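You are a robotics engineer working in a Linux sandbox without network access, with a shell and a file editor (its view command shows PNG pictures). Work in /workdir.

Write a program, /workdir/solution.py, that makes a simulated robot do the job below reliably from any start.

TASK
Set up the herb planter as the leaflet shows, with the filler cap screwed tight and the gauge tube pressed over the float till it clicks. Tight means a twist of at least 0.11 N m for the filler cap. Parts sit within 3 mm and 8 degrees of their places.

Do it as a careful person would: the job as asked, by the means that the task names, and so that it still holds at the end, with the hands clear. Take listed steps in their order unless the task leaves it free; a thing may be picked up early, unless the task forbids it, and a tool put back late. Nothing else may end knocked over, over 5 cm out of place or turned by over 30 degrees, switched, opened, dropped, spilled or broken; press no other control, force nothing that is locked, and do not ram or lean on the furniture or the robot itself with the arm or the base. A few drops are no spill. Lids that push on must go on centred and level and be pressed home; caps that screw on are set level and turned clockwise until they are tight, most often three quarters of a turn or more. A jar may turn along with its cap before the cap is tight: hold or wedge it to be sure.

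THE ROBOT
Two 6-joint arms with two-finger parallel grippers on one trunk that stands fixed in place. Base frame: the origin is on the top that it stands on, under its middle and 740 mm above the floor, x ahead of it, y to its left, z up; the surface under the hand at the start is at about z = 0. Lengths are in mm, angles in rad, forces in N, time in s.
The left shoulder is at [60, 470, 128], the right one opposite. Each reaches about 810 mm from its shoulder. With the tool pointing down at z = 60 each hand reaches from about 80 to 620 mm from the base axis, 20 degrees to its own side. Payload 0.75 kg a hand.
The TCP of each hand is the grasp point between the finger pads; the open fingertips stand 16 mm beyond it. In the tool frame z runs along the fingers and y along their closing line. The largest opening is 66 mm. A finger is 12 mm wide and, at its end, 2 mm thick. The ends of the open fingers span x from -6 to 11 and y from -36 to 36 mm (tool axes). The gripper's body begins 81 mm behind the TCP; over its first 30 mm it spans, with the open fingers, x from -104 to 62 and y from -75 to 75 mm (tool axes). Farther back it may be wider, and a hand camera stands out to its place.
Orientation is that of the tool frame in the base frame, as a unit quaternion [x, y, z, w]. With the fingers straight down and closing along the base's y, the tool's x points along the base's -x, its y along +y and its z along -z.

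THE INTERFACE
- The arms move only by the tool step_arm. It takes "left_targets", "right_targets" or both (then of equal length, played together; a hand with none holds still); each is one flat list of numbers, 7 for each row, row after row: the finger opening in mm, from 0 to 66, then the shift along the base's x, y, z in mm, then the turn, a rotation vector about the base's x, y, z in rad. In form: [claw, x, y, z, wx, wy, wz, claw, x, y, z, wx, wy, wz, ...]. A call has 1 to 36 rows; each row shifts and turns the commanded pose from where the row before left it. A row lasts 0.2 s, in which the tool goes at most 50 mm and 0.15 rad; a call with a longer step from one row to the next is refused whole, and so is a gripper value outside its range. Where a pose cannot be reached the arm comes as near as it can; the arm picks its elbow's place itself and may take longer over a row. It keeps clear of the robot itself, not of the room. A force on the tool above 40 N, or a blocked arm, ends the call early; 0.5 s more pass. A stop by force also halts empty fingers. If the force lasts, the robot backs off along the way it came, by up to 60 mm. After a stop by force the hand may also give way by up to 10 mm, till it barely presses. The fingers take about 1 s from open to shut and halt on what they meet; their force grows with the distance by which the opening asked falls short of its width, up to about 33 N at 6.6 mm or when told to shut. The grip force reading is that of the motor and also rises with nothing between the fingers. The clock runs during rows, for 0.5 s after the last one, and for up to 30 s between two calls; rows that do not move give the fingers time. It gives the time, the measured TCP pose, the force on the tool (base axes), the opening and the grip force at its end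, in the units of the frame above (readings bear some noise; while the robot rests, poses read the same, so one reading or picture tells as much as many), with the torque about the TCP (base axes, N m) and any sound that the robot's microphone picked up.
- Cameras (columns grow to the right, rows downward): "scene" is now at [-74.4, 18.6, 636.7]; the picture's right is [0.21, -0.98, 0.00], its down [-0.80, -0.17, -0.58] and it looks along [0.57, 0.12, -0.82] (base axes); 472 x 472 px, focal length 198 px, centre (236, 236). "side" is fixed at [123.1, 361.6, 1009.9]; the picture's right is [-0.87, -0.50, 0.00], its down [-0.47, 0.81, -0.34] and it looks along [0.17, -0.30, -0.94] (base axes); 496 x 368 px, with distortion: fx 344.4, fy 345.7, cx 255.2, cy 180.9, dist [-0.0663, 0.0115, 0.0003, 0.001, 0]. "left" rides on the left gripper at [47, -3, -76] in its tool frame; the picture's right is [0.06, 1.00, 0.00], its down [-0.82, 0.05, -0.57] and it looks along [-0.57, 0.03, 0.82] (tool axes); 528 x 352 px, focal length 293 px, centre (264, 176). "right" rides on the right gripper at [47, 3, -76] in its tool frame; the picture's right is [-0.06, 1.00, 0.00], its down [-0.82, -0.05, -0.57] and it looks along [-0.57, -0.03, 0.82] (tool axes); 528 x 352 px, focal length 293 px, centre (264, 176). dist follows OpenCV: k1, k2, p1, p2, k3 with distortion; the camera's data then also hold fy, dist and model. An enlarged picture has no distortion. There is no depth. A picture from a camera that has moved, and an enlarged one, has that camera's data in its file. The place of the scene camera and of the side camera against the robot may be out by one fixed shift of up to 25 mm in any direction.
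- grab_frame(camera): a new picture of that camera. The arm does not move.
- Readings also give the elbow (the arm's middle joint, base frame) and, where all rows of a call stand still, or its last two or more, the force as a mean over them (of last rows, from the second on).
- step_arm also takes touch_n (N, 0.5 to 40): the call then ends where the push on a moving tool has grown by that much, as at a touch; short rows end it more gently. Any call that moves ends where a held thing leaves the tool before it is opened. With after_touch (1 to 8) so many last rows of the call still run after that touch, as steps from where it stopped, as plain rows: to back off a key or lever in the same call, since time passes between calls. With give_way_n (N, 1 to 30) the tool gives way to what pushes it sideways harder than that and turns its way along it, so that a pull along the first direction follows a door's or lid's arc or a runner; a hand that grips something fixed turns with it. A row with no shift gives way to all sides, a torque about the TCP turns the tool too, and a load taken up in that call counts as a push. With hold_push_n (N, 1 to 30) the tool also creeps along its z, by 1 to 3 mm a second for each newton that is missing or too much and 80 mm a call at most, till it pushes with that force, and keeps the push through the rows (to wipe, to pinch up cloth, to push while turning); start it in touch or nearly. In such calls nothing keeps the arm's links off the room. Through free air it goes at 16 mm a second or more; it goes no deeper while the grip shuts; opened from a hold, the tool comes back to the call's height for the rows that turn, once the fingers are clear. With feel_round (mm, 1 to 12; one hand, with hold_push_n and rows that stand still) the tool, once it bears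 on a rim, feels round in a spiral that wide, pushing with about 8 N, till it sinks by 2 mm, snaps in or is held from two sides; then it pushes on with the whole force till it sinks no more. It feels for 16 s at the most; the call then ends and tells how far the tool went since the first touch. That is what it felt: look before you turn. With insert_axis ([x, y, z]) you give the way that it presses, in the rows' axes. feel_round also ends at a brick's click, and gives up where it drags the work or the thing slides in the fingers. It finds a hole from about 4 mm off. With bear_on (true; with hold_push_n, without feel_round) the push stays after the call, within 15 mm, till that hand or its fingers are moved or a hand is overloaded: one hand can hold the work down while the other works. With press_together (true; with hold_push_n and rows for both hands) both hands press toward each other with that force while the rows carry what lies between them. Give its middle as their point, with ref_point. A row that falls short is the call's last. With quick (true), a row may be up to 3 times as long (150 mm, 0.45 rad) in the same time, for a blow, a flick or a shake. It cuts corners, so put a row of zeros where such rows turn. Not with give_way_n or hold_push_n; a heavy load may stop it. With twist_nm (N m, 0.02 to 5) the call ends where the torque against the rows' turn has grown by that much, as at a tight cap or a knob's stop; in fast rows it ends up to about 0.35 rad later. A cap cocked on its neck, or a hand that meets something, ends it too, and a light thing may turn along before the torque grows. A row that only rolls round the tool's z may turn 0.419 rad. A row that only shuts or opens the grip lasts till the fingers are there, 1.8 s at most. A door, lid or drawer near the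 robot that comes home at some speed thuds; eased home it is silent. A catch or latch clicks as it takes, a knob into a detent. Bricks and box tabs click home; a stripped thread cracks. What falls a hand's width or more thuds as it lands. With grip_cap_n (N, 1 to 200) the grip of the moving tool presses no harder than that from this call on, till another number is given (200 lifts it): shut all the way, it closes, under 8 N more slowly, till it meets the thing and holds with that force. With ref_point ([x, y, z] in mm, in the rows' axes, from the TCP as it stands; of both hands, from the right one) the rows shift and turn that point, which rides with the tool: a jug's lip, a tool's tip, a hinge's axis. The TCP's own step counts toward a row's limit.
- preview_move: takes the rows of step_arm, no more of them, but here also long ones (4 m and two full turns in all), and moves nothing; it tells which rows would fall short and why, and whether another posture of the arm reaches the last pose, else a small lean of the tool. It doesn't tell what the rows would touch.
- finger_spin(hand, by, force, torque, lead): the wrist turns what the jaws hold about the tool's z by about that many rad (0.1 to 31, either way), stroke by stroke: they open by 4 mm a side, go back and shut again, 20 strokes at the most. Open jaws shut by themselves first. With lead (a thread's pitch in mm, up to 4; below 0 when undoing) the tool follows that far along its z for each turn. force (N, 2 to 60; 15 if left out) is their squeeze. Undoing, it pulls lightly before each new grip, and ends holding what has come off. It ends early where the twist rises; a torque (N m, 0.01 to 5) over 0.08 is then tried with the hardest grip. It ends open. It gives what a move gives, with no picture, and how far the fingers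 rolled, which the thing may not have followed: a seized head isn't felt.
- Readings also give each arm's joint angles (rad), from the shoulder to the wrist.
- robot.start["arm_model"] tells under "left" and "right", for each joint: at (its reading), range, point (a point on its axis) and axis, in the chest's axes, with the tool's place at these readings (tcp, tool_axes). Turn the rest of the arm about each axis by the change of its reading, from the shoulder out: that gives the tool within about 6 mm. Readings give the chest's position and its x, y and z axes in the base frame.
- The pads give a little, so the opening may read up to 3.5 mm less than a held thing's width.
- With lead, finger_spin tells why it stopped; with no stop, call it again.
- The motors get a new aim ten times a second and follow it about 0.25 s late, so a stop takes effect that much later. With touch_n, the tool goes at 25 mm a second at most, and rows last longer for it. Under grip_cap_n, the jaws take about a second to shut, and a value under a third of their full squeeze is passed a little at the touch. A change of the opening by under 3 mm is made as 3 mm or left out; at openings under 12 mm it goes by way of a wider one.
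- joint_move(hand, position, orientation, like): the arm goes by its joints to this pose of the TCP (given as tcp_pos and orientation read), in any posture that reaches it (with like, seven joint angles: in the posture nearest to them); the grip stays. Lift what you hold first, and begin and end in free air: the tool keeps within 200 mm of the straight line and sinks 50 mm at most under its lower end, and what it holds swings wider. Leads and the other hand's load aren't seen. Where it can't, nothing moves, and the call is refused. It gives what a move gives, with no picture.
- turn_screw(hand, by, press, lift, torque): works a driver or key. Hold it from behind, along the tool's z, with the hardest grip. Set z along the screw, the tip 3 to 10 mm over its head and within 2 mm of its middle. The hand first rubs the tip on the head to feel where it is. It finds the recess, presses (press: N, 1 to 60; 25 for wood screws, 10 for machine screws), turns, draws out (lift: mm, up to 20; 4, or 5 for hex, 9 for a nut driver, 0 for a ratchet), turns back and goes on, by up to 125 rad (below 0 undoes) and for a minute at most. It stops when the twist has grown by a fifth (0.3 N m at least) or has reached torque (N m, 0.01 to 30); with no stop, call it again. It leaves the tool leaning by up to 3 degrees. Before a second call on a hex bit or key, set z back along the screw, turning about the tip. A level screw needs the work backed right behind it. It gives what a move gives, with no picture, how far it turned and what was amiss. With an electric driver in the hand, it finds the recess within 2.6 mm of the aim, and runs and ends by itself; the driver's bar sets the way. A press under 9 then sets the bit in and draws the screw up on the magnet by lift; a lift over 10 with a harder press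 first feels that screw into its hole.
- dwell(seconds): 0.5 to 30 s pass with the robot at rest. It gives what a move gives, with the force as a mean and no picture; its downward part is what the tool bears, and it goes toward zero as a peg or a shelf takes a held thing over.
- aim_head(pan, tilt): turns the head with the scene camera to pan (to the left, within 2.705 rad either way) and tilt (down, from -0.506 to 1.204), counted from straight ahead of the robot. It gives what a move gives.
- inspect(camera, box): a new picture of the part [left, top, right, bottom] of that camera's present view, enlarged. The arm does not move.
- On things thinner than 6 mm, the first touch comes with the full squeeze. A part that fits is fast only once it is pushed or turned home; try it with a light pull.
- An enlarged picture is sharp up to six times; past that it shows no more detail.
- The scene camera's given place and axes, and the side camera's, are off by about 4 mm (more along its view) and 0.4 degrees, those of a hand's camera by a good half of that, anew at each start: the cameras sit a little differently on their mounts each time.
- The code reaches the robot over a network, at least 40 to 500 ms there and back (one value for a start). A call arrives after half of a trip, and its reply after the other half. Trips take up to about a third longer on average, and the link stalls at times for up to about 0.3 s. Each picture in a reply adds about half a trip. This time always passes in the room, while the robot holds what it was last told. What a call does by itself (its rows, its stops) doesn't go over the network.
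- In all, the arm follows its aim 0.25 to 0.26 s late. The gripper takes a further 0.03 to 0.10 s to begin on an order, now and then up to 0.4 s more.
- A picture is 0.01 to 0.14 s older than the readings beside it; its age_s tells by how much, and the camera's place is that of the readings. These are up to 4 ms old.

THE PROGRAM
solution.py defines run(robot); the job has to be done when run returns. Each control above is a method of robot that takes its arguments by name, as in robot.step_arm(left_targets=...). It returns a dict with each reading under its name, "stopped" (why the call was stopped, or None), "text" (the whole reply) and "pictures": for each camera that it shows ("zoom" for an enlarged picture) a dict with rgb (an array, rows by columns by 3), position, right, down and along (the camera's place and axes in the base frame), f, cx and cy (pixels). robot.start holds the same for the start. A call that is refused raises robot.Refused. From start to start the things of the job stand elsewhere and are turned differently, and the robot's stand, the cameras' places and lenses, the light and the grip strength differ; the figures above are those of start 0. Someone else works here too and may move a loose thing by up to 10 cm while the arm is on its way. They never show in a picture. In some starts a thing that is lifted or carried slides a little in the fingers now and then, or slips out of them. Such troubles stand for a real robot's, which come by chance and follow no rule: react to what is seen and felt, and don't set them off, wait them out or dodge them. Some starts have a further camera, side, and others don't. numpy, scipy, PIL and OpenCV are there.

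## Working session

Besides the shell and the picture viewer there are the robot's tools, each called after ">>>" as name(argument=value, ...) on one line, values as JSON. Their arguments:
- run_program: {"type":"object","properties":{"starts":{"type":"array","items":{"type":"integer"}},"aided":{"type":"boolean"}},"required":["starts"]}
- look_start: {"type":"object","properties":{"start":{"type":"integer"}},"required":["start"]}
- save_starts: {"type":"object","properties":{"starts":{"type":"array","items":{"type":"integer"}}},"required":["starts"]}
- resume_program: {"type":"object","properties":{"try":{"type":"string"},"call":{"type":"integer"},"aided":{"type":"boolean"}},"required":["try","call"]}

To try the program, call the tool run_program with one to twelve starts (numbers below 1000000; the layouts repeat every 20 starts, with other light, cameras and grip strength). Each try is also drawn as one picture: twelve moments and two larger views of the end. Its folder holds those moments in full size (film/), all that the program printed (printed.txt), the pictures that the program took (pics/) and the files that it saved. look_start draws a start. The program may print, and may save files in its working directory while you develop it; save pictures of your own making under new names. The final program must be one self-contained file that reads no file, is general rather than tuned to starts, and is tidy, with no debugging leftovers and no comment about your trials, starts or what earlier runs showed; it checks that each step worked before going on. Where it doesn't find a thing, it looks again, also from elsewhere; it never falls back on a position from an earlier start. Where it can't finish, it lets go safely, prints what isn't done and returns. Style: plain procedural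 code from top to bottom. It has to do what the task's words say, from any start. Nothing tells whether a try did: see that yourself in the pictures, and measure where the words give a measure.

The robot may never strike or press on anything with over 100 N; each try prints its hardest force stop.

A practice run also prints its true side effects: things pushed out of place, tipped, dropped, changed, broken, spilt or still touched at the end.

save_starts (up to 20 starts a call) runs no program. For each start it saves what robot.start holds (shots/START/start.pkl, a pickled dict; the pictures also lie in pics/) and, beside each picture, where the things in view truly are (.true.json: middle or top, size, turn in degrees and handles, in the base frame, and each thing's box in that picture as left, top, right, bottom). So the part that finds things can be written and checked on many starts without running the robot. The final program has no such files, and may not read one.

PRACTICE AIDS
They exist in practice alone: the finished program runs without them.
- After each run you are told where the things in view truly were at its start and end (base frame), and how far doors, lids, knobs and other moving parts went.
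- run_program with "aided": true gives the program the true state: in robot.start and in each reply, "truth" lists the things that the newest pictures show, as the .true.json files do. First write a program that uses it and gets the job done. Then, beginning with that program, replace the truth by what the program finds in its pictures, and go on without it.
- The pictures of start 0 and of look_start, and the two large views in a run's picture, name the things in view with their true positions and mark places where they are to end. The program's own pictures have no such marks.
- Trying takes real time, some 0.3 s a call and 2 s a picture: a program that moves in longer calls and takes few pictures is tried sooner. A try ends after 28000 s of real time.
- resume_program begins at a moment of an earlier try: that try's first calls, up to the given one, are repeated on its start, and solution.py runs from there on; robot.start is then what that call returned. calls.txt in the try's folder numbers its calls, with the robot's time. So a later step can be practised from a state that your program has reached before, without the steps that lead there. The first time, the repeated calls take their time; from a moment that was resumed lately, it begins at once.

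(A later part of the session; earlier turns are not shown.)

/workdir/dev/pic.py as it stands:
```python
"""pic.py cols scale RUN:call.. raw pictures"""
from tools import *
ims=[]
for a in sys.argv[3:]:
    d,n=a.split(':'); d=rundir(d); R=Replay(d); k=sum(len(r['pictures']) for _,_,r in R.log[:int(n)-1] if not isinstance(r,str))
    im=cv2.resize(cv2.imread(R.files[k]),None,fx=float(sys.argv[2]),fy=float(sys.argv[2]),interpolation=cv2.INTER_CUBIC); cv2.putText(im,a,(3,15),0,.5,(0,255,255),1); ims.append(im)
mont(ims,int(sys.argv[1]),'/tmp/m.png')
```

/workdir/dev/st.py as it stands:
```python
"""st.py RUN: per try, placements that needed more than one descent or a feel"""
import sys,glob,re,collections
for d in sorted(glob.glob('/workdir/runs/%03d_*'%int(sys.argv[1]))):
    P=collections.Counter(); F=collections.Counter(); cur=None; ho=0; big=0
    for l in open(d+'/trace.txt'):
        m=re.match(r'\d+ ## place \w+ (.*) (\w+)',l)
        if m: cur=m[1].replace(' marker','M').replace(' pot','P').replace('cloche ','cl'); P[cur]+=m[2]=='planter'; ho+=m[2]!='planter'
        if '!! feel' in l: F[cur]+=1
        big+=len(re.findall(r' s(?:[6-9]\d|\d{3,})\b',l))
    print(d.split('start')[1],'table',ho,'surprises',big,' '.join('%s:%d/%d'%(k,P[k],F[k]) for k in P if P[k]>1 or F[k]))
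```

>>> run_program(starts=[113,121,123,125,127,130,131,133,135,137,138,139], aided=true)

```text
start 113: the program ran to its end; ended at 1159 s after 755 calls; force stops 0; side effects: none; picture: runs/021_start113/film.png
truly, at the start (base frame, mm): herb planter middle [345.0, 120.0, 35.0], turned 10.0 degrees; orange basil pot middle [370.0, 335.0, 35.0], turned -92.0 degrees; orange basil marker middle [287.0, 432.0, 45.0], turned -92.0 degrees; small cloche middle [451.0, -217.0, 37.0], turned -84.0 degrees; blue parsley pot middle [285.0, 337.0, 35.0], turned -92.0 degrees; blue parsley marker middle [457.0, 428.0, 45.0], turned -92.0 degrees; small cloche middle [366.0, -225.0, 37.0], turned -84.0 degrees; yellow chives pot middle [455.0, 333.0, 35.0], turned -92.0 degrees; yellow chives marker middle [372.0, 430.0, 45.0], turned -92.0 degrees; small cloche middle [281.0, -234.0, 37.0], turned -84.0 degrees; red-tipped float middle [375.0, -320.0, 35.0], turned -84.0 degrees; gauge tube middle [460.0, -311.0, 38.0], turned -84.0 degrees; filler cap middle [291.0, -328.0, 13.0], turned -84.0 degrees; grey parts tray middle [370.0, -265.0, 8.0], turned -84.0 degrees; planter leaflet middle [624.0, 89.0, 133.0], turned -90.0 degrees; grey parts tray middle [371.0, 375.0, 10.0], turned -92.0 degrees
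truly, at the end (base frame, mm): herb planter middle [346.0, 123.0, 35.0], turned 11.0 degrees; orange basil pot middle [246.0, 86.0, 52.0], turned -108.0 degrees; orange basil marker middle [235.0, 138.0, 96.0], turned 11.0 degrees; small cloche middle [313.0, 100.0, 88.0], turned -26.0 degrees; blue parsley pot middle [314.0, 100.0, 52.0], turned -83.0 degrees; blue parsley marker middle [304.0, 152.0, 96.0], turned 12.0 degrees; small cloche middle [246.0, 86.0, 88.0], turned -12.0 degrees; yellow chives pot middle [383.0, 113.0, 52.0], turned -77.0 degrees; yellow chives marker middle [372.0, 166.0, 96.0], turned 11.0 degrees; small cloche middle [383.0, 113.0, 88.0], turned -41.0 degrees; red-tipped float middle [448.0, 174.0, 74.0], turned 37.0 degrees; gauge tube middle [448.0, 173.0, 89.0], turned 11.0 degrees; filler cap middle [459.0, 119.0, 65.0], turned -56.0 degrees; grey parts tray middle [369.0, -265.0, 8.0], turned -84.0 degrees; grey parts tray middle [370.0, 375.0, 10.0], turned -91.0 degrees

start 121: the program ran to its end; ended at 1046 s after 782 calls; force stops 0; side effects: none; picture: runs/021_start121/film.png
truly, at the start (base frame, mm): herb planter middle [370.0, 114.0, 35.0], turned -96.0 degrees; orange basil pot middle [368.0, 365.0, 35.0], turned -84.0 degrees; orange basil marker middle [273.0, 450.0, 45.0], turned -84.0 degrees; small cloche middle [458.0, -166.0, 37.0], turned -94.0 degrees; blue parsley pot middle [284.0, 356.0, 35.0], turned -84.0 degrees; blue parsley marker middle [442.0, 469.0, 45.0], turned -84.0 degrees; small cloche middle [373.0, -161.0, 37.0], turned -94.0 degrees; yellow chives pot middle [453.0, 375.0, 35.0], turned -84.0 degrees; yellow chives marker middle [358.0, 460.0, 45.0],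 turned -84.0 degrees; small cloche middle [289.0, -155.0, 37.0], turned -94.0 degrees; red-tipped float middle [367.0, -255.0, 35.0], turned -94.0 degrees; gauge tube middle [452.0, -261.0, 38.0], turned -94.0 degrees; filler cap middle [282.0, -250.0, 13.0], turned -94.0 degrees; grey parts tray middle [371.0, -201.0, 8.0], turned -94.0 degrees; planter leaflet middle [621.0, 96.0, 133.0], turned -90.0 degrees; grey parts tray middle [364.0, 405.0, 10.0], turned -84.0 degrees
truly, at the end (base frame, mm): herb planter middle [365.0, 114.0, 35.0], turned -98.0 degrees; orange basil pot middle [363.0, 220.0, 52.0], turned -79.0 degrees; orange basil marker middle [416.0, 213.0, 96.0], turned -97.0 degrees; small cloche middle [353.0, 150.0, 88.0], turned -27.0 degrees; blue parsley pot middle [353.0, 150.0, 52.0], turned -89.0 degrees; blue parsley marker middle [406.0, 143.0, 96.0], turned -98.0 degrees; small cloche middle [363.0, 220.0, 88.0], turned -26.0 degrees; yellow chives pot middle [344.0, 81.0, 52.0], turned -104.0 degrees; yellow chives marker middle [397.0, 74.0, 96.0], turned -98.0 degrees; small cloche middle [344.0, 81.0, 88.0], turned -46.0 degrees; red-tipped float middle [379.0, 1.0, 74.0], turned -111.0 degrees; gauge tube middle [379.0, 1.0, 89.0], turned -77.0 degrees; filler cap middle [324.0, 8.0, 65.0], turned -70.0 degrees; grey parts tray middle [370.0, -201.0, 8.0], turned -94.0 degrees; grey parts tray middle [361.0, 405.0, 10.0], turned -83.0 degrees

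start 123: the program ran to its end; ended at 1066 s after 808 calls; force stops 0; side effects: none; picture: runs/021_start123/film.png
truly, at the start (base frame, mm): herb planter middle [387.0, 110.0, 35.0], turned -98.0 degrees; orange basil pot middle [368.0, 348.0, 35.0], turned -92.0 degrees; orange basil marker middle [286.0, 446.0, 45.0], turned -92.0 degrees; small cloche middle [445.0, -150.0, 37.0], turned -90.0 degrees; blue parsley pot middle [283.0, 351.0, 35.0], turned -92.0 degrees; blue parsley marker middle [456.0, 440.0, 45.0], turned -92.0 degrees; small cloche middle [360.0, -150.0, 37.0], turned -90.0 degrees; yellow chives pot middle [453.0, 345.0, 35.0], turned -92.0 degrees; yellow chives marker middle [371.0, 443.0, 45.0], turned -92.0 degrees; small cloche middle [275.0, -150.0, 37.0], turned -90.0 degrees; red-tipped float middle [360.0, -245.0, 35.0], turned -90.0 degrees; gauge tube middle [445.0, -245.0, 38.0], turned -90.0 degrees; filler cap middle [275.0, -245.0, 13.0], turned -90.0 degrees; grey parts tray middle [360.0, -190.0, 8.0], turned -90.0 degrees; planter leaflet middle [621.0, 138.0, 133.0], turned -88.0 degrees; grey parts tray middle [369.0, 388.0, 10.0], turned -92.0 degrees
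truly, at the end (base frame, mm): herb planter middle [383.0, 111.0, 35.0], turned -100.0 degrees; orange basil pot middle [385.0, 217.0, 52.0], turned -87.0 degrees; orange basil marker middle [437.0, 207.0, 96.0], turned -100.0 degrees; small cloche middle [361.0, 80.0, 88.0], turned -33.0 degrees; blue parsley pot middle [373.0, 148.0, 52.0], turned -105.0 degrees; blue parsley marker middle [426.0, 138.0, 96.0], turned 80.0 degrees; small cloche middle [372.0, 148.0, 88.0], turned -18.0 degrees; yellow chives pot middle [361.0, 80.0, 52.0], turned -95.0 degrees; yellow chives marker middle [413.0, 70.0, 96.0], turned -100.0 degrees; small cloche middle [385.0, 217.0, 88.0], turned -31.0 degrees; red-tipped float middle [392.0, -3.0, 74.0], turned -109.0 degrees; gauge tube middle [392.0, -3.0, 89.0], turned -24.0 degrees; filler cap middle [338.0, 7.0, 65.0], turned -118.0 degrees; grey parts tray middle [358.0, -191.0, 8.0], turned -90.0 degrees; grey parts tray middle [367.0, 388.0, 10.0], turned -91.0 degrees
cloche 3: it is not where it was

start 125: the program ran to its end; ended at 1309 s after 798 calls; force stops 0; side effects: none; picture: runs/021_start125/film.png
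truly, at the start (base frame, mm): herb planter middle [291.0, 127.0, 35.0], turned -7.0 degrees; orange basil pot middle [365.0, 345.0, 35.0], turned -93.0 degrees; orange basil marker middle [286.0, 445.0, 45.0], turned -93.0 degrees; small cloche middle [445.0, -150.0, 37.0], turned -90.0 degrees; blue parsley pot middle [281.0, 350.0, 35.0], turned -93.0 degrees; blue parsley marker middle [455.0, 435.0, 45.0], turned -93.0 degrees; small cloche middle [360.0, -150.0, 37.0], turned -90.0 degrees; yellow chives pot middle [450.0, 340.0, 35.0], turned -93.0 degrees; yellow chives marker middle [371.0, 440.0, 45.0], turned -93.0 degrees; small cloche middle [275.0, -150.0, 37.0], turned -90.0 degrees; red-tipped float middle [360.0, -245.0, 35.0], turned -90.0 degrees; gauge tube middle [445.0, -245.0, 38.0], turned -90.0 degrees; filler cap middle [275.0, -245.0, 13.0], turned -90.0 degrees; grey parts tray middle [360.0, -190.0, 8.0], turned -90.0 degrees; planter leaflet middle [630.0, 104.0, 133.0], turned -90.0 degrees; grey parts tray middle [368.0, 385.0, 10.0], turned -93.0 degrees
truly, at the end (base frame, mm): herb planter middle [292.0, 134.0, 35.0], turned -5.0 degrees; orange basil pot middle [186.0, 129.0, 52.0], turned -104.0 degrees; orange basil marker middle [191.0, 181.0, 96.0], turned -5.0 degrees; small cloche middle [186.0, 129.0, 88.0], turned -77.0 degrees; blue parsley pot middle [256.0, 122.0, 52.0], turned -94.0 degrees; blue parsley marker middle [261.0, 174.0, 96.0], turned -5.0 degrees; small cloche middle [257.0, 122.0, 88.0], turned -50.0 degrees; yellow chives pot middle [326.0, 115.0, 52.0], turned -103.0 degrees; yellow chives marker middle [330.0, 168.0, 96.0], turned -6.0 degrees; small cloche middle [326.0, 115.0, 88.0], turned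 -46.0 degrees; red-tipped float middle [404.0, 154.0, 74.0], turned -3.0 degrees; gauge tube middle [404.0, 153.0, 89.0], turned 5.0 degrees; filler cap middle [399.0, 99.0, 65.0], turned -3.0 degrees; grey parts tray middle [360.0, -190.0, 8.0], turned -90.0 degrees; grey parts tray middle [366.0, 385.0, 10.0], turned -93.0 degrees
cloche 1: it is not where it was

start 127: the program ran to its end; ended at 1106 s after 750 calls; force stops 0; side effects: none; picture: runs/021_start127/film.png
truly, at the start (base frame, mm): herb planter middle [293.0, 181.0, 35.0], turned -2.0 degrees; orange basil pot middle [360.0, 358.0, 35.0], turned -89.0 degrees; orange basil marker middle [273.0, 451.0, 45.0], turned -89.0 degrees; small cloche middle [445.0, -150.0, 37.0], turned -90.0 degrees; blue parsley pot middle [275.0, 356.0, 35.0], turned -89.0 degrees; blue parsley marker middle [443.0, 455.0, 45.0], turned -89.0 degrees; small cloche middle [360.0, -150.0, 37.0], turned -90.0 degrees; yellow chives pot middle [445.0, 360.0, 35.0], turned -89.0 degrees; yellow chives marker middle [358.0, 453.0, 45.0], turned -89.0 degrees; small cloche middle [275.0, -150.0, 37.0], turned -90.0 degrees; red-tipped float middle [360.0, -245.0, 35.0], turned -90.0 degrees; gauge tube middle [445.0, -245.0, 38.0], turned -90.0 degrees; filler cap middle [275.0, -245.0, 13.0], turned -90.0 degrees; grey parts tray middle [360.0, -190.0, 8.0], turned -90.0 degrees; planter leaflet middle [610.0, 122.0, 133.0], turned -89.0 degrees; grey parts tray middle [359.0, 398.0, 10.0], turned -89.0 degrees
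truly, at the end (base frame, mm): herb planter middle [294.0, 183.0, 35.0], turned -1.0 degrees; orange basil pot middle [188.0, 168.0, 52.0], turned -105.0 degrees; orange basil marker middle [189.0, 221.0, 96.0], turned -1.0 degrees; small cloche middle [258.0, 168.0, 88.0], turned -45.0 degrees; blue parsley pot middle [258.0, 168.0, 52.0], turned -89.0 degrees; blue parsley marker middle [259.0, 221.0, 96.0], turned -1.0 degrees; small cloche middle [328.0, 168.0, 88.0], turned -34.0 degrees; yellow chives pot middle [328.0, 167.0, 52.0], turned -90.0 degrees; yellow chives marker middle [329.0, 219.0, 96.0], turned -1.0 degrees; small cloche middle [188.0, 167.0, 88.0], turned -15.0 degrees; red-tipped float middle [404.0, 211.0, 74.0], turned -10.0 degrees; gauge tube middle [404.0, 210.0, 89.0], turned -13.0 degrees; filler cap middle [403.0, 155.0, 65.0], turned -18.0 degrees; grey parts tray middle [360.0, -190.0, 8.0], turned -90.0 degrees; grey parts tray middle [358.0, 398.0, 10.0], turned -88.0 degrees

start 130: the program ran to its end; ended at 917 s after 693 calls; force stops 0; side effects: none; picture: runs/021_start130/film.png
truly, at the start (base frame, mm): herb planter middle [369.0, 110.0, 35.0], turned -104.0 degrees; orange basil pot middle [359.0, 383.0, 35.0], turned -89.0 degrees; orange basil marker middle [272.0, 476.0, 45.0], turned -89.0 degrees; small cloche middle [445.0, -174.0, 37.0], turned -89.0 degrees; blue parsley pot middle [274.0, 381.0, 35.0], turned -89.0 degrees; blue parsley marker middle [442.0, 479.0, 45.0], turned -89.0 degrees; small cloche middle [360.0, -175.0, 37.0], turned -89.0 degrees; yellow chives pot middle [444.0, 384.0, 35.0], turned -89.0 degrees; yellow chives marker middle [357.0, 478.0, 45.0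], turned -89.0 degrees; small cloche middle [275.0, -177.0, 37.0], turned -89.0 degrees; red-tipped float middle [361.0, -270.0, 35.0], turned -89.0 degrees; gauge tube middle [446.0, -269.0, 38.0], turned -89.0 degrees; filler cap middle [276.0, -272.0, 13.0], turned -89.0 degrees; grey parts tray middle [360.0, -215.0, 8.0], turned -89.0 degrees; planter leaflet middle [626.0, 96.0, 133.0], turned -93.0 degrees; grey parts tray middle [358.0, 423.0, 10.0], turned -89.0 degrees
truly, at the end (base frame, mm): herb planter middle [358.0, 111.0, 35.0], turned -108.0 degrees; orange basil pot middle [374.0, 216.0, 52.0], turned -75.0 degrees; orange basil marker middle [425.0, 200.0, 96.0], turned 72.0 degrees; small cloche middle [375.0, 216.0, 88.0], turned -1.0 degrees; blue parsley pot middle [353.0, 149.0, 52.0], turned -108.0 degrees; blue parsley marker middle [404.0, 133.0, 96.0], turned 72.0 degrees; small cloche middle [332.0, 82.0, 88.0], turned -30.0 degrees; yellow chives pot middle [331.0, 82.0, 52.0], turned -107.0 degrees; yellow chives marker middle [382.0, 66.0, 96.0], turned 72.0 degrees; small cloche middle [352.0, 150.0, 88.0], turned -38.0 degrees; red-tipped float middle [351.0, -3.0, 74.0], turned -19.0 degrees; gauge tube middle [352.0, -3.0, 89.0], turned -52.0 degrees; filler cap middle [299.0, 14.0, 65.0], turned -47.0 degrees; grey parts tray middle [357.0, 423.0, 10.0], turned -89.0 degrees; grey parts tray middle [360.0, -215.0, 8.0], turned -89.0 degrees

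start 131: the program ran to its end; ended at 926 s after 708 calls; force stops 0; side effects: none; picture: runs/021_start131/film.png
truly, at the start (base frame, mm): herb planter middle [326.0, 110.0, 35.0], turned -76.0 degrees; orange basil pot middle [321.0, 352.0, 35.0], turned -89.0 degrees; orange basil marker middle [234.0, 445.0, 45.0], turned -89.0 degrees; small cloche middle [395.0, -150.0, 37.0], turned -90.0 degrees; blue parsley pot middle [236.0, 350.0, 35.0], turned -89.0 degrees; blue parsley marker middle [404.0, 449.0, 45.0], turned -89.0 degrees; small cloche middle [310.0, -150.0, 37.0], turned -90.0 degrees; yellow chives pot middle [406.0, 354.0, 35.0], turned -89.0 degrees; yellow chives marker middle [319.0, 447.0, 45.0], turned -89.0 degrees; small cloche middle [225.0, -150.0, 37.0], turned -90.0 degrees; red-tipped float middle [310.0, -245.0, 35.0], turned -90.0 degrees; gauge tube middle [395.0, -245.0, 38.0], turned -90.0 degrees; filler cap middle [225.0, -245.0, 13.0], turned -90.0 degrees; planter leaflet middle [575.0, 133.0, 133.0], turned -92.0 degrees; grey parts tray middle [310.0, -190.0, 8.0], turned -90.0 degrees; grey parts tray middle [320.0, 392.0, 10.0], turned -89.0 degrees
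truly, at the end (base frame, mm): herb planter middle [318.0, 109.0, 35.0], turned -78.0 degrees; orange basil pot middle [281.0, 209.0, 52.0], turned -78.0 degrees; orange basil marker middle [333.0, 219.0, 96.0], turned -79.0 degrees; small cloche middle [294.0, 139.0, 88.0], turned -49.0 degrees; blue parsley pot middle [294.0, 139.0, 52.0], turned -77.0 degrees; blue parsley marker middle [345.0, 150.0, 96.0], turned -78.0 degrees; small cloche middle [309.0, 71.0, 88.0], turned -121.0 degrees; yellow chives pot middle [308.0, 71.0, 52.0], turned -68.0 degrees; yellow chives marker middle [361.0, 82.0, 96.0], turned -78.0 degrees; small cloche middle [280.0, 209.0, 88.0], turned -42.0 degrees; red-tipped float middle [369.0, 7.0, 74.0], turned -117.0 degrees; gauge tube middle [368.0, 7.0, 89.0], turned -78.0 degrees; filler cap middle [315.0, -4.0, 65.0], turned -34.0 degrees; grey parts tray middle [319.0, 392.0, 10.0], turned -89.0 degrees; grey parts tray middle [309.0, -190.0, 8.0], turned -90.0 degrees
cloche 1: it is not where it was

start 133: the program ran to its end; ended at 957 s after 749 calls; force stops 0; side effects: none; picture: runs/021_start133/film.png
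truly, at the start (base frame, mm): herb planter middle [345.0, 120.0, 35.0], turned 10.0 degrees; orange basil pot middle [370.0, 335.0, 35.0], turned -92.0 degrees; orange basil marker middle [287.0, 432.0, 45.0], turned -92.0 degrees; small cloche middle [450.0, -217.0, 37.0], turned -84.0 degrees; blue parsley pot middle [285.0, 337.0, 35.0], turned -92.0 degrees; blue parsley marker middle [457.0, 428.0, 45.0], turned -92.0 degrees; small cloche middle [366.0, -225.0, 37.0], turned -84.0 degrees; yellow chives pot middle [455.0, 333.0, 35.0], turned -92.0 degrees; yellow chives marker middle [372.0, 430.0, 45.0], turned -92.0 degrees; small cloche middle [281.0, -234.0, 37.0], turned -84.0 degrees; red-tipped float middle [375.0, -320.0, 35.0], turned -84.0 degrees; gauge tube middle [460.0, -311.0, 38.0], turned -84.0 degrees; filler cap middle [291.0, -328.0, 13.0], turned -84.0 degrees; grey parts tray middle [371.0, 375.0, 10.0], turned -92.0 degrees; grey parts tray middle [370.0, -265.0, 8.0], turned -84.0 degrees
truly, at the end (base frame, mm): herb planter middle [345.0, 127.0, 35.0], turned 13.0 degrees; orange basil pot middle [246.0, 87.0, 52.0], turned -110.0 degrees; orange basil marker middle [235.0, 139.0, 96.0], turned 13.0 degrees; small cloche middle [315.0, 105.0, 88.0], turned -33.0 degrees; blue parsley pot middle [315.0, 104.0, 52.0], turned -81.0 degrees; blue parsley marker middle [303.0, 155.0, 96.0], turned 13.0 degrees; small cloche middle [383.0, 119.0, 88.0], turned -12.0 degrees; yellow chives pot middle [383.0, 119.0, 52.0], turned -67.0 degrees; yellow chives marker middle [371.0, 171.0, 96.0], turned 13.0 degrees; small cloche middle [246.0, 87.0, 88.0], turned -102.0 degrees; red-tipped float middle [446.0, 180.0, 74.0], turned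 41.0 degrees; gauge tube middle [446.0, 179.0, 89.0], turned -2.0 degrees; filler cap middle [458.0, 126.0, 65.0], turned 8.0 degrees; grey parts tray middle [369.0, -265.0, 8.0], turned -84.0 degrees; grey parts tray middle [370.0, 375.0, 10.0], turned -91.0 degrees

start 135: the program ran to its end; ended at 1527 s after 942 calls; force stops 0; side effects: none; picture: runs/021_start135/film.png
truly, at the start (base frame, mm): herb planter middle [349.0, 167.0, 35.0], turned 180.0 degrees; orange basil pot middle [373.0, 362.0, 35.0], turned -87.0 degrees; orange basil marker middle [283.0, 452.0, 45.0], turned -87.0 degrees; small cloche middle [447.0, -160.0, 37.0], turned -88.0 degrees; blue parsley pot middle [288.0, 357.0, 35.0], turned -87.0 degrees; blue parsley marker middle [453.0, 460.0, 45.0], turned -87.0 degrees; small cloche middle [363.0, -163.0, 37.0], turned -88.0 degrees; yellow chives pot middle [458.0, 366.0, 35.0], turned -87.0 degrees; yellow chives marker middle [368.0, 456.0, 45.0], turned -87.0 degrees; small cloche middle [278.0, -166.0, 37.0], turned -88.0 degrees; red-tipped float middle [366.0, -258.0, 35.0], turned -88.0 degrees; gauge tube middle [451.0, -255.0, 38.0], turned -88.0 degrees; filler cap middle [281.0, -261.0, 13.0], turned -88.0 degrees; grey parts tray middle [364.0, -203.0, 8.0], turned -88.0 degrees; planter leaflet middle [625.0, 71.0, 133.0], turned -92.0 degrees; grey parts tray middle [371.0, 401.0, 10.0], turned -87.0 degrees
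truly, at the end (base frame, mm): herb planter middle [350.0, 171.0, 35.0], turned 178.0 degrees; orange basil pot middle [456.0, 183.0, 52.0], turned -88.0 degrees; orange basil marker middle [454.0, 130.0, 96.0], turned -2.0 degrees; small cloche middle [315.0, 189.0, 88.0], turned -13.0 degrees; blue parsley pot middle [385.0, 186.0, 52.0], turned -85.0 degrees; blue parsley marker middle [383.0, 133.0, 96.0], turned -2.0 degrees; small cloche middle [384.0, 186.0, 88.0], turned -27.0 degrees; yellow chives pot middle [315.0, 189.0, 52.0], turned -97.0 degrees; yellow chives marker middle [313.0, 135.0, 96.0], turned -2.0 degrees; small cloche middle [457.0, 182.0, 88.0], turned -22.0 degrees; red-tipped float middle [182.0, 0.0, 30.0], turned -40.0 degrees; gauge tube middle [451.0, -255.0, 38.0], turned -88.0 degrees; filler cap middle [241.0, 201.0, 65.0], turned -46.0 degrees; grey parts tray middle [364.0, -203.0, 8.0], turned -88.0 degrees; grey parts tray middle [369.0, 402.0, 10.0], turned -87.0 degrees; planter leaflet middle [625.0, 71.0, 133.0], turned -92.0 degrees
cap: stopped in row 4 (left hand): the held thing left the tool; the commanded pose is now the measured one
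float: it is not where it was
float: the float is not to be seen
float: it is not where it was
float: the float is not to be seen
float: the float is not to be seen
float: it is not where it was
float: it is not where it was
float: the float is not to be seen
float: the float is not to be seen
the float does not get into its place
Not done: float, tube

start 137: the program ran to its end; ended at 901 s after 721 calls; force stops 0; side effects: none; picture: runs/021_start137/film.png
truly, at the start (base frame, mm): herb planter middle [378.0, 80.0, 35.0], turned -102.0 degrees; orange basil pot middle [324.0, 370.0, 35.0], turned -87.0 degrees; orange basil marker middle [234.0, 460.0, 45.0], turned -87.0 degrees; small cloche middle [400.0, -158.0, 37.0], turned -89.0 degrees; blue parsley pot middle [239.0, 365.0, 35.0], turned -87.0 degrees; blue parsley marker middle [403.0, 470.0, 45.0], turned -87.0 degrees; small cloche middle [315.0, -159.0, 37.0], turned -89.0 degrees; yellow chives pot middle [409.0, 375.0, 35.0], turned -87.0 degrees; yellow chives marker middle [319.0, 465.0, 45.0], turned -87.0 degrees; small cloche middle [230.0, -161.0, 37.0], turned -89.0 degrees; red-tipped float middle [317.0, -254.0, 35.0], turned -89.0 degrees; gauge tube middle [402.0, -253.0, 38.0], turned -89.0 degrees; filler cap middle [232.0, -256.0, 13.0], turned -89.0 degrees; grey parts tray middle [316.0, -199.0, 8.0], turned -89.0 degrees; grey parts tray middle [322.0, 410.0, 10.0], turned -87.0 degrees
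truly, at the end (base frame, mm): herb planter middle [372.0, 80.0, 35.0], turned -104.0 degrees; orange basil pot middle [381.0, 186.0, 52.0], turned -85.0 degrees; orange basil marker middle [433.0, 172.0, 96.0], turned -104.0 degrees; small cloche middle [364.0, 117.0, 88.0], turned -14.0 degrees; blue parsley pot middle [364.0, 118.0, 52.0], turned -103.0 degrees; blue parsley marker middle [416.0, 105.0, 96.0], turned -104.0 degrees; small cloche middle [382.0, 186.0, 88.0], turned -33.0 degrees; yellow chives pot middle [347.0, 50.0, 52.0], turned -104.0 degrees; yellow chives marker middle [399.0, 37.0, 96.0], turned -103.0 degrees; small cloche middle [347.0, 50.0, 88.0], turned -130.0 degrees; red-tipped float middle [373.0, -34.0, 74.0], turned -77.0 degrees; gauge tube middle [373.0, -34.0, 89.0], turned -70.0 degrees; filler cap middle [319.0, -20.0, 65.0], turned -50.0 degrees; grey parts tray middle [321.0, 410.0, 10.0], turned -86.0 degrees; grey parts tray middle [316.0, -199.0, 8.0], turned -89.0 degrees

start 138: the program ran to its end; ended at 1585 s after 724 calls; force stops 0; side effects: none; picture: runs/021_start138/film.png
truly, at the start (base frame, mm): herb planter middle [332.0, -4.0, 35.0], turned -97.0 degrees; orange basil pot middle [321.0, 268.0, 35.0], turned -87.0 degrees; orange basil marker middle [231.0, 358.0, 45.0], turned -87.0 degrees; small cloche middle [414.0, -286.0, 37.0], turned -97.0 degrees; blue parsley pot middle [236.0, 264.0, 35.0], turned -87.0 degrees; blue parsley marker middle [401.0, 367.0, 45.0], turned -87.0 degrees; small cloche middle [330.0, -276.0, 37.0], turned -97.0 degrees; yellow chives pot middle [406.0, 272.0, 35.0], turned -87.0 degrees; yellow chives marker middle [316.0, 363.0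, 45.0], turned -87.0 degrees; small cloche middle [245.0, -265.0, 37.0], turned -97.0 degrees; red-tipped float middle [318.0, -370.0, 35.0], turned -97.0 degrees; gauge tube middle [402.0, -380.0, 38.0], turned -97.0 degrees; filler cap middle [234.0, -359.0, 13.0], turned -97.0 degrees; grey parts tray middle [319.0, 308.0, 10.0], turned -87.0 degrees; grey parts tray middle [325.0, -315.0, 8.0], turned -97.0 degrees
truly, at the end (base frame, mm): herb planter middle [325.0, -2.0, 35.0], turned -99.0 degrees; orange basil pot middle [326.0, 105.0, 52.0], turned -95.0 degrees; orange basil marker middle [379.0, 95.0, 96.0], turned -99.0 degrees; small cloche middle [414.0, -286.0, 37.0], turned -97.0 degrees; blue parsley pot middle [315.0, 35.0, 52.0], turned -83.0 degrees; blue parsley marker middle [368.0, 26.0, 96.0], turned -99.0 degrees; small cloche middle [330.0, -276.0, 37.0], turned -97.0 degrees; yellow chives pot middle [305.0, -34.0, 52.0], turned -130.0 degrees; yellow chives marker middle [357.0, -42.0, 96.0], turned -99.0 degrees; small cloche middle [124.0, 71.0, 27.0], turned 134.0 degrees; red-tipped float middle [318.0, -370.0, 35.0], turned -97.0 degrees; gauge tube middle [402.0, -380.0, 38.0], turned -97.0 degrees; filler cap middle [282.0, -107.0, 65.0], turned -38.0 degrees; grey parts tray middle [325.0, -315.0, 8.0], turned -97.0 degrees; grey parts tray middle [319.0, 308.0, 10.0], turned -87.0 degrees
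cloche 1: stopped in row 6 (left hand): the held thing left the tool; the commanded pose is now the measured one
cloche 1: stopped in row 7 (left hand): the held thing left the tool; the commanded pose is now the measured one
cloche 1: it is not where it was
cloche 1: it is not where it was
cloche 1: the cloche 1 is not to be seen
cloche 1: it is not where it was
cloche 1: it is not where it was
cloche 1: the cloche 1 is not to be seen
cloche 1: the cloche 1 is not to be seen
the cloche 1 does not get into its place
Not done: cloche 1, cloche 2, cloche 3, float, tube

start 139: the program ran to its end; ended at 1031 s after 739 calls; force stops 0; side effects: none; picture: runs/021_start139/film.png
truly, at the start (base frame, mm): herb planter middle [426.0, 94.0, 35.0], turned 80.0 degrees; orange basil pot middle [363.0, 372.0, 35.0], turned -95.0 degrees; orange basil marker middle [286.0, 473.0, 45.0], turned -95.0 degrees; small cloche middle [451.0, -156.0, 37.0], turned -91.0 degrees; blue parsley pot middle [278.0, 379.0, 35.0], turned -95.0 degrees; blue parsley marker middle [455.0, 459.0, 45.0], turned -95.0 degrees; small cloche middle [366.0, -154.0, 37.0], turned -91.0 degrees; yellow chives pot middle [447.0, 364.0, 35.0], turned -95.0 degrees; yellow chives marker middle [371.0, 466.0, 45.0], turned -95.0 degrees; small cloche middle [281.0, -153.0, 37.0], turned -91.0 degrees; red-tipped float middle [365.0, -249.0, 35.0], turned -91.0 degrees; gauge tube middle [450.0, -251.0, 38.0], turned -91.0 degrees; filler cap middle [280.0, -248.0, 13.0], turned -91.0 degrees; grey parts tray middle [366.0, -194.0, 8.0], turned -91.0 degrees; planter leaflet middle [627.0, 96.0, 133.0], turned -90.0 degrees; grey parts tray middle [366.0, 411.0, 10.0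], turned -95.0 degrees
truly, at the end (base frame, mm): herb planter middle [424.0, 97.0, 35.0], turned 81.0 degrees; orange basil pot middle [424.0, -9.0, 52.0], turned -179.0 degrees; orange basil marker middle [372.0, -1.0, 96.0], turned 81.0 degrees; small cloche middle [447.0, 129.0, 88.0], turned -4.0 degrees; blue parsley pot middle [434.0, 60.0, 52.0], turned -104.0 degrees; blue parsley marker middle [382.0, 68.0, 96.0], turned -98.0 degrees; small cloche middle [435.0, 60.0, 88.0], turned -46.0 degrees; yellow chives pot middle [446.0, 129.0, 52.0], turned -89.0 degrees; yellow chives marker middle [393.0, 137.0, 96.0], turned 81.0 degrees; small cloche middle [424.0, -10.0, 88.0], turned -35.0 degrees; red-tipped float middle [413.0, 210.0, 74.0], turned -14.0 degrees; gauge tube middle [412.0, 210.0, 89.0], turned -9.0 degrees; filler cap middle [467.0, 202.0, 65.0], turned 26.0 degrees; grey parts tray middle [366.0, 411.0, 10.0], turned -95.0 degrees; grey parts tray middle [366.0, -195.0, 8.0], turned -91.0 degrees
```

```bash
cd /workdir; python3 dev/st.py 21; for s in 123 125 131; do echo == $s; grep -B9 -A6 '>>' runs/021_start$s/trace.txt | cut -c1-150; done
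```

```text
113 table 5 surprises 3 orangeM:1/1 tube:1/1
121 table 3 surprises 4 yellowM:1/1 tube:1/4
123 table 2 surprises 3 blueM:1/1 yellowM:1/1 float:2/3 tube:1/1
125 table 6 surprises 1 cap:1/2 tube:1/1
127 table 5 surprises 0 cap:1/1 yellowM:1/1 tube:1/1
130 table 3 surprises 3 blueM:1/1 tube:1/1
131 table 2 surprises 1 cap:1/2 blueM:1/1 yellowM:1/1 cl3:1/1 tube:1/1
133 table 5 surprises 1 cap:1/1 orangeM:1/1 tube:1/1
135 table 5 surprises 1 cap:2/0 orangeM:1/1 cl1:1/1
137 table 2 surprises 0 cap:1/1 orangeM:1/1 yellowM:1/2 float:1/1 tube:1/1
138 table 1 surprises 0 cap:1/1 yellowP:1/1 yellowM:1/1
139 table 5 surprises 0 cl3:1/1 tube:1/1
== 123
477 ## release left cloche 2 planter
482 s: pl 0.95 s1 0.1 |
483 l: pl 0.95 s0 0.3 | cloche 2 0.75 s1 0.6 z55.7 l0.6 at(0.5 0.2) err(0 3 -0) t0 |
484 r: pl 0.61 s0 0.0 | cloche 2 0.63 s19 1.9 z56.8 l0.8 at(0.4 -1.4) err(-1 3 1) t0 |
485 s: pl 0.96 s1 0.0 | cloche 2 0.70 s2 0.4 z56.4 l0.7 at(0.2 -1.5) err(-1 3 0) t0 |
485 == cloche 2 planter IN beside 1.5 above 0.5 lean 0.7
485 ## grasp right cloche 3
489 r: cloche 3 0.65 s2 1.1 z5.2 l0.4 err(1 4 0) t0 |
491 r:
491 >> cloche 3: it is not where it was
495 ## search cloche 3
496 s: pl 0.95 s1 0.0 |
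497 s: pl 0.96 s2 0.0 | NO cloche 3 0.19 s-1 0.0 |
498 l: pl 0.94 s2 0.4 | NO cloche 3 0.11 s-1 0.0 |
499 r: pl 0.68 s2 1.1 | NO cloche 3 0.17 s-1 0.0 |
500 s:
== 125
383 == yellow marker left IN beside 0.5 above -0.6 lean 0.3
383 ## release left yellow marker planter
388 s: pl 0.98 s1 0.5 |
389 l: pl 0.76 s0 0.3 | yellowM 0.81 s0 0.9 z56.8 l0.2 at(-0.3 0.3) err(3 0 1) t0 |
390 r: pl 0.94 s13 0.1 | yellowM 0.97 s4 1.4 z55.5 l0.2 at(-0.2 0.2) err(3 -0 -1) t0 |
391 s: pl 0.95 s3 0.1 | yellowM 0.95 s4 0.2 z55.4 l0.1 at(-0.1 0.1) err(3 -0 -1) t0 |
391 == yellow marker planter IN beside 0.1 above -0.7 lean 0.1
391 ## grasp right cloche 1
395 r:
395 >> cloche 1: it is not where it was
398 ## search cloche 1
399 s: pl 0.98 s1 0.0 |
400 s: pl 0.96 s1 0.0 | NO cloche 1 0.08 s-1 0.0 |
401 l: pl 0.95 s9 1.4 | NO cloche 1 0.17 s-1 0.0 |
402 r: pl 0.95 s1 0.2 | NO cloche 1 0.09 s-1 0.0 |
403 s:
== 131
377 == yellow marker left IN beside 0.6 above 0.1 lean 1.4
377 ## release left yellow marker planter
382 s: pl 0.97 s0 0.1 |
383 l: pl 0.75 s1 0.9 | yellowM 0.86 s1 0.7 z55.5 l0.4 at(-0.2 -0.4) err(1 -3 -0) t0 |
384 r: pl 0.97 s4 0.1 | yellowM 0.96 s5 0.5 z55.9 l0.3 at(-0.1 -0.2) err(1 -3 -0) t0 |
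385 s: pl 0.98 s1 0.0 | yellowM 0.91 s2 0.4 z55.9 l0.5 at(-0.5 -0.1) err(1 -3 -0) t0 |
385 == yellow marker planter IN beside 0.5 above -0.1 lean 0.5
385 ## grasp left cloche 1
388 l:
388 >> cloche 1: it is not where it was
391 ## search cloche 1
392 s: pl 0.97 s0 0.0 |
393 s: pl 0.96 s0 0.0 | NO cloche 1 0.29 s-1 0.0 |
394 l: pl 0.94 s5 1.9 | NO cloche 1 0.22 s-1 0.0 |
395 r: pl 0.94 s3 0.6 | NO cloche 1 0.08 s-1 0.0 |
396 s:
```

```bash
cd /workdir; grep -n -B22 -A12 -m1 '>> float' runs/021_start135/trace.txt | cut -c1-150; echo; grep -B8 -A6 -m1 '>> cap' runs/021_start135/trace.txt | cut -c1-150; echo ======; grep -B22 -A42 -m1 '>> cloche' runs/021_start138/trace.txt | cut -c1-150
```

```text
391-592 s: pl 0.96 s1 0.0 | cloche 3 0.75 s8 0.3 z55.7 l1.2 at(-0.1 -0.3) err(-1 -3 -0) t0 |
392-592 == cloche 3 planter IN beside 0.3 above -0.3 lean 1.2
393-592 ## grasp right float
394-596 r: float 0.82 s3 1.1 z5.0 l0.3 err(-4 -3 -1) t0 |
395-598 r: float 0.86 s0 0.2 z5.0 l0.3 err(-4 -3 -1) t0 |
396-600 r: float 0.93 s0 0.1 z5.0 l0.3 err(-4 -3 -1) t0 |
397-603 r: float 0.74 s9 2.1 z33.3 l0.6 err(-3 -3 -1) t1 |
398-603 ## place right float None
399-607 s: NO float  0.0 |
400-608 l: NO float 0.60 s-1 0.0 |
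401-609 r: float 0.65 s1 0.2 z15.3 l0.2 err(-2 -1 -0) t0 |
402-612 r: float 0.65 s0 0.1 z5.5 l0.1 err(-2 -1 -0) t0 |
403-614 l: NO float 0.61 s-1 0.0 |
404-615 r: float 0.65 s0 0.1 z0.4 l0.1 err(-1 -0 -0) t0 |
405-615 == float right IN beside 1.1 above 0.4 lean 0.1
406-615 == float right IN beside 1.1 above 0.4 lean 0.1
407-615 ## release right float None
408-620 r: float 0.66 s3 1.5 z-0.1 l0.5 err(-2 -1 -1) t0 |
409-620 ## grasp left float
410-625 l: float 0.64 s5 2.3 z-0.2 l0.2 err(-3 -1 -1) t0 |
411-627 l: float 0.66 s2 0.2 z-0.3 l0.1 err(-3 -1 -1) t0 |
412-629 l: NO float 0.50 s-1 0.0 |
413:629 >> float: it is not where it was
414-633 ## search float
415-634 s: pl 0.94 s0 0.0 |
416-635 s: pl 0.96 s1 0.0 | NO float  0.0 |
417-636 l: pl 0.93 s4 0.5 | NO float  0.0 |
418-637 r: pl 0.96 s3 0.9 | NO float  0.0 |
419-638 s:
420-639 s:
421-640 s:
422-641 s:
423-642 s:
424-643 s:
425-644 s:

63 r: cap 0.64 s1 0.5 z-0.0 l0.1 err(-2 -1 0) t0 |
63 ## grasp left cap
68 l: cap 0.68 s0 0.5 z-0.1 l0.0 err(-2 -1 0) t0 |
70 l: cap 0.64 s0 0.2 z-0.1 l0.1 err(-2 -2 0) t0 |
72 l: cap 0.62 s0 0.4 z-0.2 l0.0 err(-2 -2 -0) t0 |
75 l: NO cap 0.37 s-1 0.0 |
75 ## place left cap planter
76 !!   stopped in row 4 (left hand): the held thing left the tool; the comman
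76 >> cap: stopped in row 4 (left hand): the held thing left the tool; the commanded pose is now the measured one
79 ## search cap
80 s: pl 0.98 s2 0.3 |
81 s: pl 0.97 s2 0.2 | NO cap 0.06 s-1 0.0 |
82 l: pl 0.93 s5 0.7 | NO cap 0.19 s-1 0.0 |
83 r: pl 0.90 s1 0.3 | NO cap 0.12 s-1 0.0 |
84 s:
======
361 == yellow marker planter IN beside 0.0 above -0.5 lean 0.4
361 ## grasp right cloche 1
365 r: cloche 1 0.62 s1 0.4 z4.8 l0.3 err(2 -0 -0) t0 |
367 r: cloche 1 0.67 s0 0.3 z4.9 l0.3 err(2 -0 -0) t0 |
369 r: cloche 1 0.65 s1 0.2 z4.9 l0.2 err(2 -0 -0) t0 |
373 r: cloche 1 0.76 s2 1.0 z35.2 l0.3 err(2 1 -1) t0 |
373 ## place right cloche 1 None
377 s: cloche 1 0.70 s3 0.1 z14.2 l0.4 err(2 -0 -1) t1 |
378 l: cloche 1 0.93 s1 0.3 z14.3 l0.3 err(2 -0 -1) t1 |
379 r: cloche 1 0.77 s0 0.1 z14.4 l0.3 err(2 -0 -1) t1 |
381 r: cloche 1 0.71 s0 0.1 z5.5 l0.4 err(2 0 -1) t1 |
383 l: cloche 1 0.89 s0 0.3 z0.0 l0.3 err(2 0 -1) t1 |
384 r: cloche 1 0.65 s1 0.2 z-0.0 l0.2 err(2 0 -1) t1 |
384 == cloche 1 right IN beside 0.5 above -0.0 lean 0.2
384 == cloche 1 right IN beside 0.5 above -0.0 lean 0.2
384 ## release right cloche 1 None
389 r: cloche 1 0.63 s1 1.9 z-0.0 l0.1 err(1 0 -0) t0 |
389 ## grasp left cloche 1
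394 l: cloche 1 0.62 s1 1.0 z0.0 l0.1 err(2 -0 0) t0 |
396 l: cloche 1 0.63 s0 0.2 z0.0 l0.1 err(1 -1 0) t0 |
398 l: cloche 1 0.66 s0 0.2 z-0.0 l0.1 err(1 -1 -0) t0 |
401 !!   stopped in row 6 (left hand): the held thing left the tool; the comman
401 >> cloche 1: stopped in row 6 (left hand): the held thing left the tool; the commanded pose is now the measured one
405 ## search cloche 1
406 s: pl 0.87 s0 0.1 |
407 s: pl 0.95 s1 0.0 | NO cloche 1 0.15 s-1 0.0 |
408 l: pl 0.86 s2 0.5 | NO cloche 1 0.20 s-1 0.0 |
409 r: pl 0.95 s1 0.7 | NO cloche 1 0.14 s-1 0.0 |
410 s:
410 ## grasp left cloche 1
413 l: cloche 1 0.69 s2 3.1 z-0.0 l0.2 err(1 -1 -0) t0 |
415 l: cloche 1 0.66 s2 0.9 z-0.4 l0.2 err(1 -1 -0) t0 |
417 l: cloche 1 0.69 s2 0.5 z-0.6 l0.1 err(2 -1 -1) t0 |
420 l: cloche 1 0.75 s1 0.6 z22.4 l0.9 err(1 -1 -3) t1 |
420 ## place left cloche 1 planter
421 !!  thud stopped in row 7 (left hand): the held thing left the tool; the comman
421 >> cloche 1: stopped in row 7 (left hand): the held thing left the tool; the commanded pose is now the measured one
424 ## search cloche 1
425 s: pl 0.87 s1 0.0 |
426 s: pl 0.95 s1 0.0 | NO cloche 1 0.15 s-1 0.0 |
427 l: pl 0.87 s1 0.2 | NO cloche 1 0.23 s-1 0.0 |
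428 r: pl 0.95 s0 0.0 | NO cloche 1 0.13 s-1 0.0 |
429 s:
430 s:
431 s:
432 s:
433 s:
434 s:
435 s:
436 s:
437 s:
438 s:
439 s:
441 r:
442 ## grasp left cloche 1
445 l: NO cloche 1 0.28 s-1 0.0 |
445 >> cloche 1: it is not where it was
448 ## search cloche 1
449 s: pl 0.87 s1 0.0 |
450 s: pl 0.95 s1 0.0 | NO cloche 1 0.13 s-1 0.0 |
451 l: pl 0.87 s3 1.0 | NO cloche 1 0.23 s-1 0.0 |
452 r: pl 0.95 s0 0.2 | NO cloche 1 0.12 s-1 0.0 |
453 s:
454 s:
455 s:
```

```bash
cd /workdir; cat dev/b.py; python3 dev/b.py runs/021_start138 369 374 | cut -c1-220;  python3 dev/b.py runs/021_start138 398 402 | cut -c1-220; python3 dev/b.py runs/021_start138 417 422 | cut -c1-220; python3 dev/b.py runs/021_start135 72 77 | cut -c1-220; python3 dev/pic.py 3 1 21_123:491 21_125:395 21_131:388 21_135:629 21_135:75 21_135:638 21_138:398 21_138:420 21_138:445
```

```text
from tools import *
D=pickle.load(open(sys.argv[1]+'/log.pkl','rb')); L=D['log']
w=new_world(Fake(D['start']))
cmd={h:forward(w['arms'][h],w['arms'][h]['joints'])[0] for h in HANDS}
lo,hi=int(sys.argv[2]),int(sys.argv[3])
np.set_printoptions(precision=1)
for i,(n,k,r) in enumerate(L):
    if isinstance(r,str): continue
    q0={h:w['arms'][h]['joints'] for h in HANDS}
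    if "left_width" in r: take_readings(w,r)
    for h in HANDS:
        if h+'_targets' in k:
            rows=np.reshape(k[h+'_targets'],(-1,7)); a=w['arms'][h]
            c0=cmd[h]
            for x in rows: cmd[h]=nudged(cmd[h],x[1:])
            if lo<=i<=hi:
                print(i,h[0],len(rows),'cmd',gap(cmd[h],c0)[:3],'got',gap(forward(a,a['joints'])[0],forward(a,q0[h])[0])[:3],'dcmd',((backward(a,cmd[h])-backward(a,c0))*1e3).round().astype(int),'dq',((a['joints']-q0[h])*1e3).round().astype(int),'lag',((backward(a,cmd[h])-a['joints'])*1e3).round().astype(int),'F',np.round(r[h+'_wrist_force']).astype(int), r['stopped'] or '')
    if lo<=i<=hi and n!='step_arm': print(i,n,k.get('camera',''))
369 r 4 cmd [-0.8  0.4 -0.3] got [-1.1  0.9 -0.2] dcmd [ 3  0  1  0 -1  6] dq [5 0 0 0 0 4] lag [ 24   7 -54  17  62 566] F [1 0 1] 
370 r 3 cmd [0. 0. 0.] got [-1.  -0.2 -0.9] dcmd [0 0 0 0 0 0] dq [ 4  1  2 -4  0  7] lag [ 20   5 -56  21  62 559] F [0 0 2] 
371 r 7 cmd [ 1.7  1.6 38.8] got [-0.5 -1.1 30.8] dcmd [  4 -69 -76 -10 122  11] dq [  1 -61 -60  -7 122   9] lag [ 22  -2 -73  18  62 561] F [ 0  0 -2] 
372 inspect right
373 r 7 cmd [ -2.8  -2.7 123.2] got [ -0.6   0.  123.7] dcmd [   0  -79 -350   -4  429   13] dq [   2  -98 -342   -3  442    7] lag [ 20  16 -80  17  48 567] F [ 0  0 -2] 
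374 r 11 cmd [-64.2 267.   -3.2] got [-61.5 266.4  -2.9] dcmd [ 478  761 -917   -6  163  103] dq [ 492  721 -843   -9  118  113] lag [   6   56 -155   21   94  557] F [-1 -2 -1] 
398 l 4 cmd [-0.8 -0.  -0.3] got [-1.6  0.3 -0.6] dcmd [-1  0  1 -1 -1 -3] dq [ 0  0  2 -9  0  3] lag [ -26  -37 -161   14  205  -22] F [0 0 0] 
399 l 3 cmd [0. 0. 0.] got [ 0.1 -0.4 -0.7] dcmd [0 0 0 0 0 0] dq [ 1  0  3 -2 -7  5] lag [ -27  -37 -164   16  211  -27] F [0 0 5] 
400 l 7 cmd [ 2.1 -1.8 43.7] got [ 0.9  0.9 28.2] dcmd [  4 -31 -95  -3  96  11] dq [  2 -30 -52   0  87   2] lag [ -25  -38 -208   12  220  -18] F [ 0 -1 -1] stopped in row 6 (left hand): the held thing left the tool; t
401 l 3 cmd [0. 0. 0.] got [ 0.3 -0.1  0.1] dcmd [0 0 0 0 0 0] dq [0 0 0 2 0 0] lag [ -25  -38 -208   10  220  -18] F [ 0 -1  1] 
402 l 6 cmd [ 0.5  2.2 83.4] got [-0.4  2.2 70.4] dcmd [   0   12 -296    5  270    1] dq [  -1  -48 -166    2  222    0] lag [ -24   22 -338   14  268  -17] F [ 1 -1 -2] 
417 l 3 cmd [0. 0. 0.] got [-1.  -0.2 -1.7] dcmd [0 0 0 0 0 0] dq [ 0  4  0 -6  0  8] lag [ -20  -53 -168   11  197  -39] F [1 0 4] 
418 l 7 cmd [-0.2 -2.7 42.8] got [-0.4 -0.3 24.6] dcmd [   0  -21 -108   -2  104   -8] dq [  1 -19 -56  -1  86  -5] lag [ -21  -55 -221   11  215  -43] F [ 0 -1 -2] 
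419 inspect left
420 l 7 cmd [  2.5   3.8 125.1] got [  4.    1.6 138.2] dcmd [   5  170 -717   -1  565  -61] dq [   7  -45 -394   12  431  -52] lag [ -24  161 -543   -2  349  -52] F [ 0  2 -2] stopped in row 7 (left hand): the held thin
421 l 3 cmd [0. 0. 0.] got [ 0.7 -0.7  0.2] dcmd [0 0 0 0 0 0] dq [ 0  0  0  2 -5  0] lag [ -24  161 -543   -4  354  -52] F [ 1 -1  1] 
422 l 16 cmd [177.8 398.    7.8] got [177.  399.1  12.2] dcmd [1376 -792 1110 -394 -179  851] dq [1380 -612  795 -376  -15  925] lag [ -28  -18 -229  -22  190 -126] F [-2  0 -1] 
72 l 3 cmd [0. 0. 0.] got [ 0.  -0.1 -1.5] dcmd [0 0 0 0 0 0] dq [ 0  1  4  0 -8  0] lag [ -3  15 -14  15   0  -6] F [0 2 3] 
73 l 7 cmd [ 1.1 -3.7 41.9] got [ 1.2  1.9 26.6] dcmd [  0 -62 -42  -1  76  -4] dq [  4 -38 -30  -2  74   7] lag [ -6  -9 -26  17   1 -17] F [ 1  0 -2] 
74 inspect left
75 l 6 cmd [-0.5  3.  87.4] got [ 0.5 -2.2 80. ] dcmd [   0  -82 -163   -1  244    5] dq [   0  -72 -155   -1  222    0] lag [ -6 -18 -34  17  24 -12] F [ 0 -1 -2] stopped in row 4 (left hand): the held thing left the to
76 l 3 cmd [0. 0. 0.] got [ 0.2 -0.6  0. ] dcmd [0 0 0 0 0 0] dq [ 0  0  0  0 -3  0] lag [ -6 -19 -34  17  27 -12] F [ 1 -3  1] 
77 l 20 cmd [153.5 568.2 117.5] got [152.5 567.  122.7] dcmd [1925 -541  426 -462  387 2108] dq [1911 -548  423 -419  394 2108] lag [  8 -12 -31 -26  20 -12] F [-2 -2 -2] 
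```

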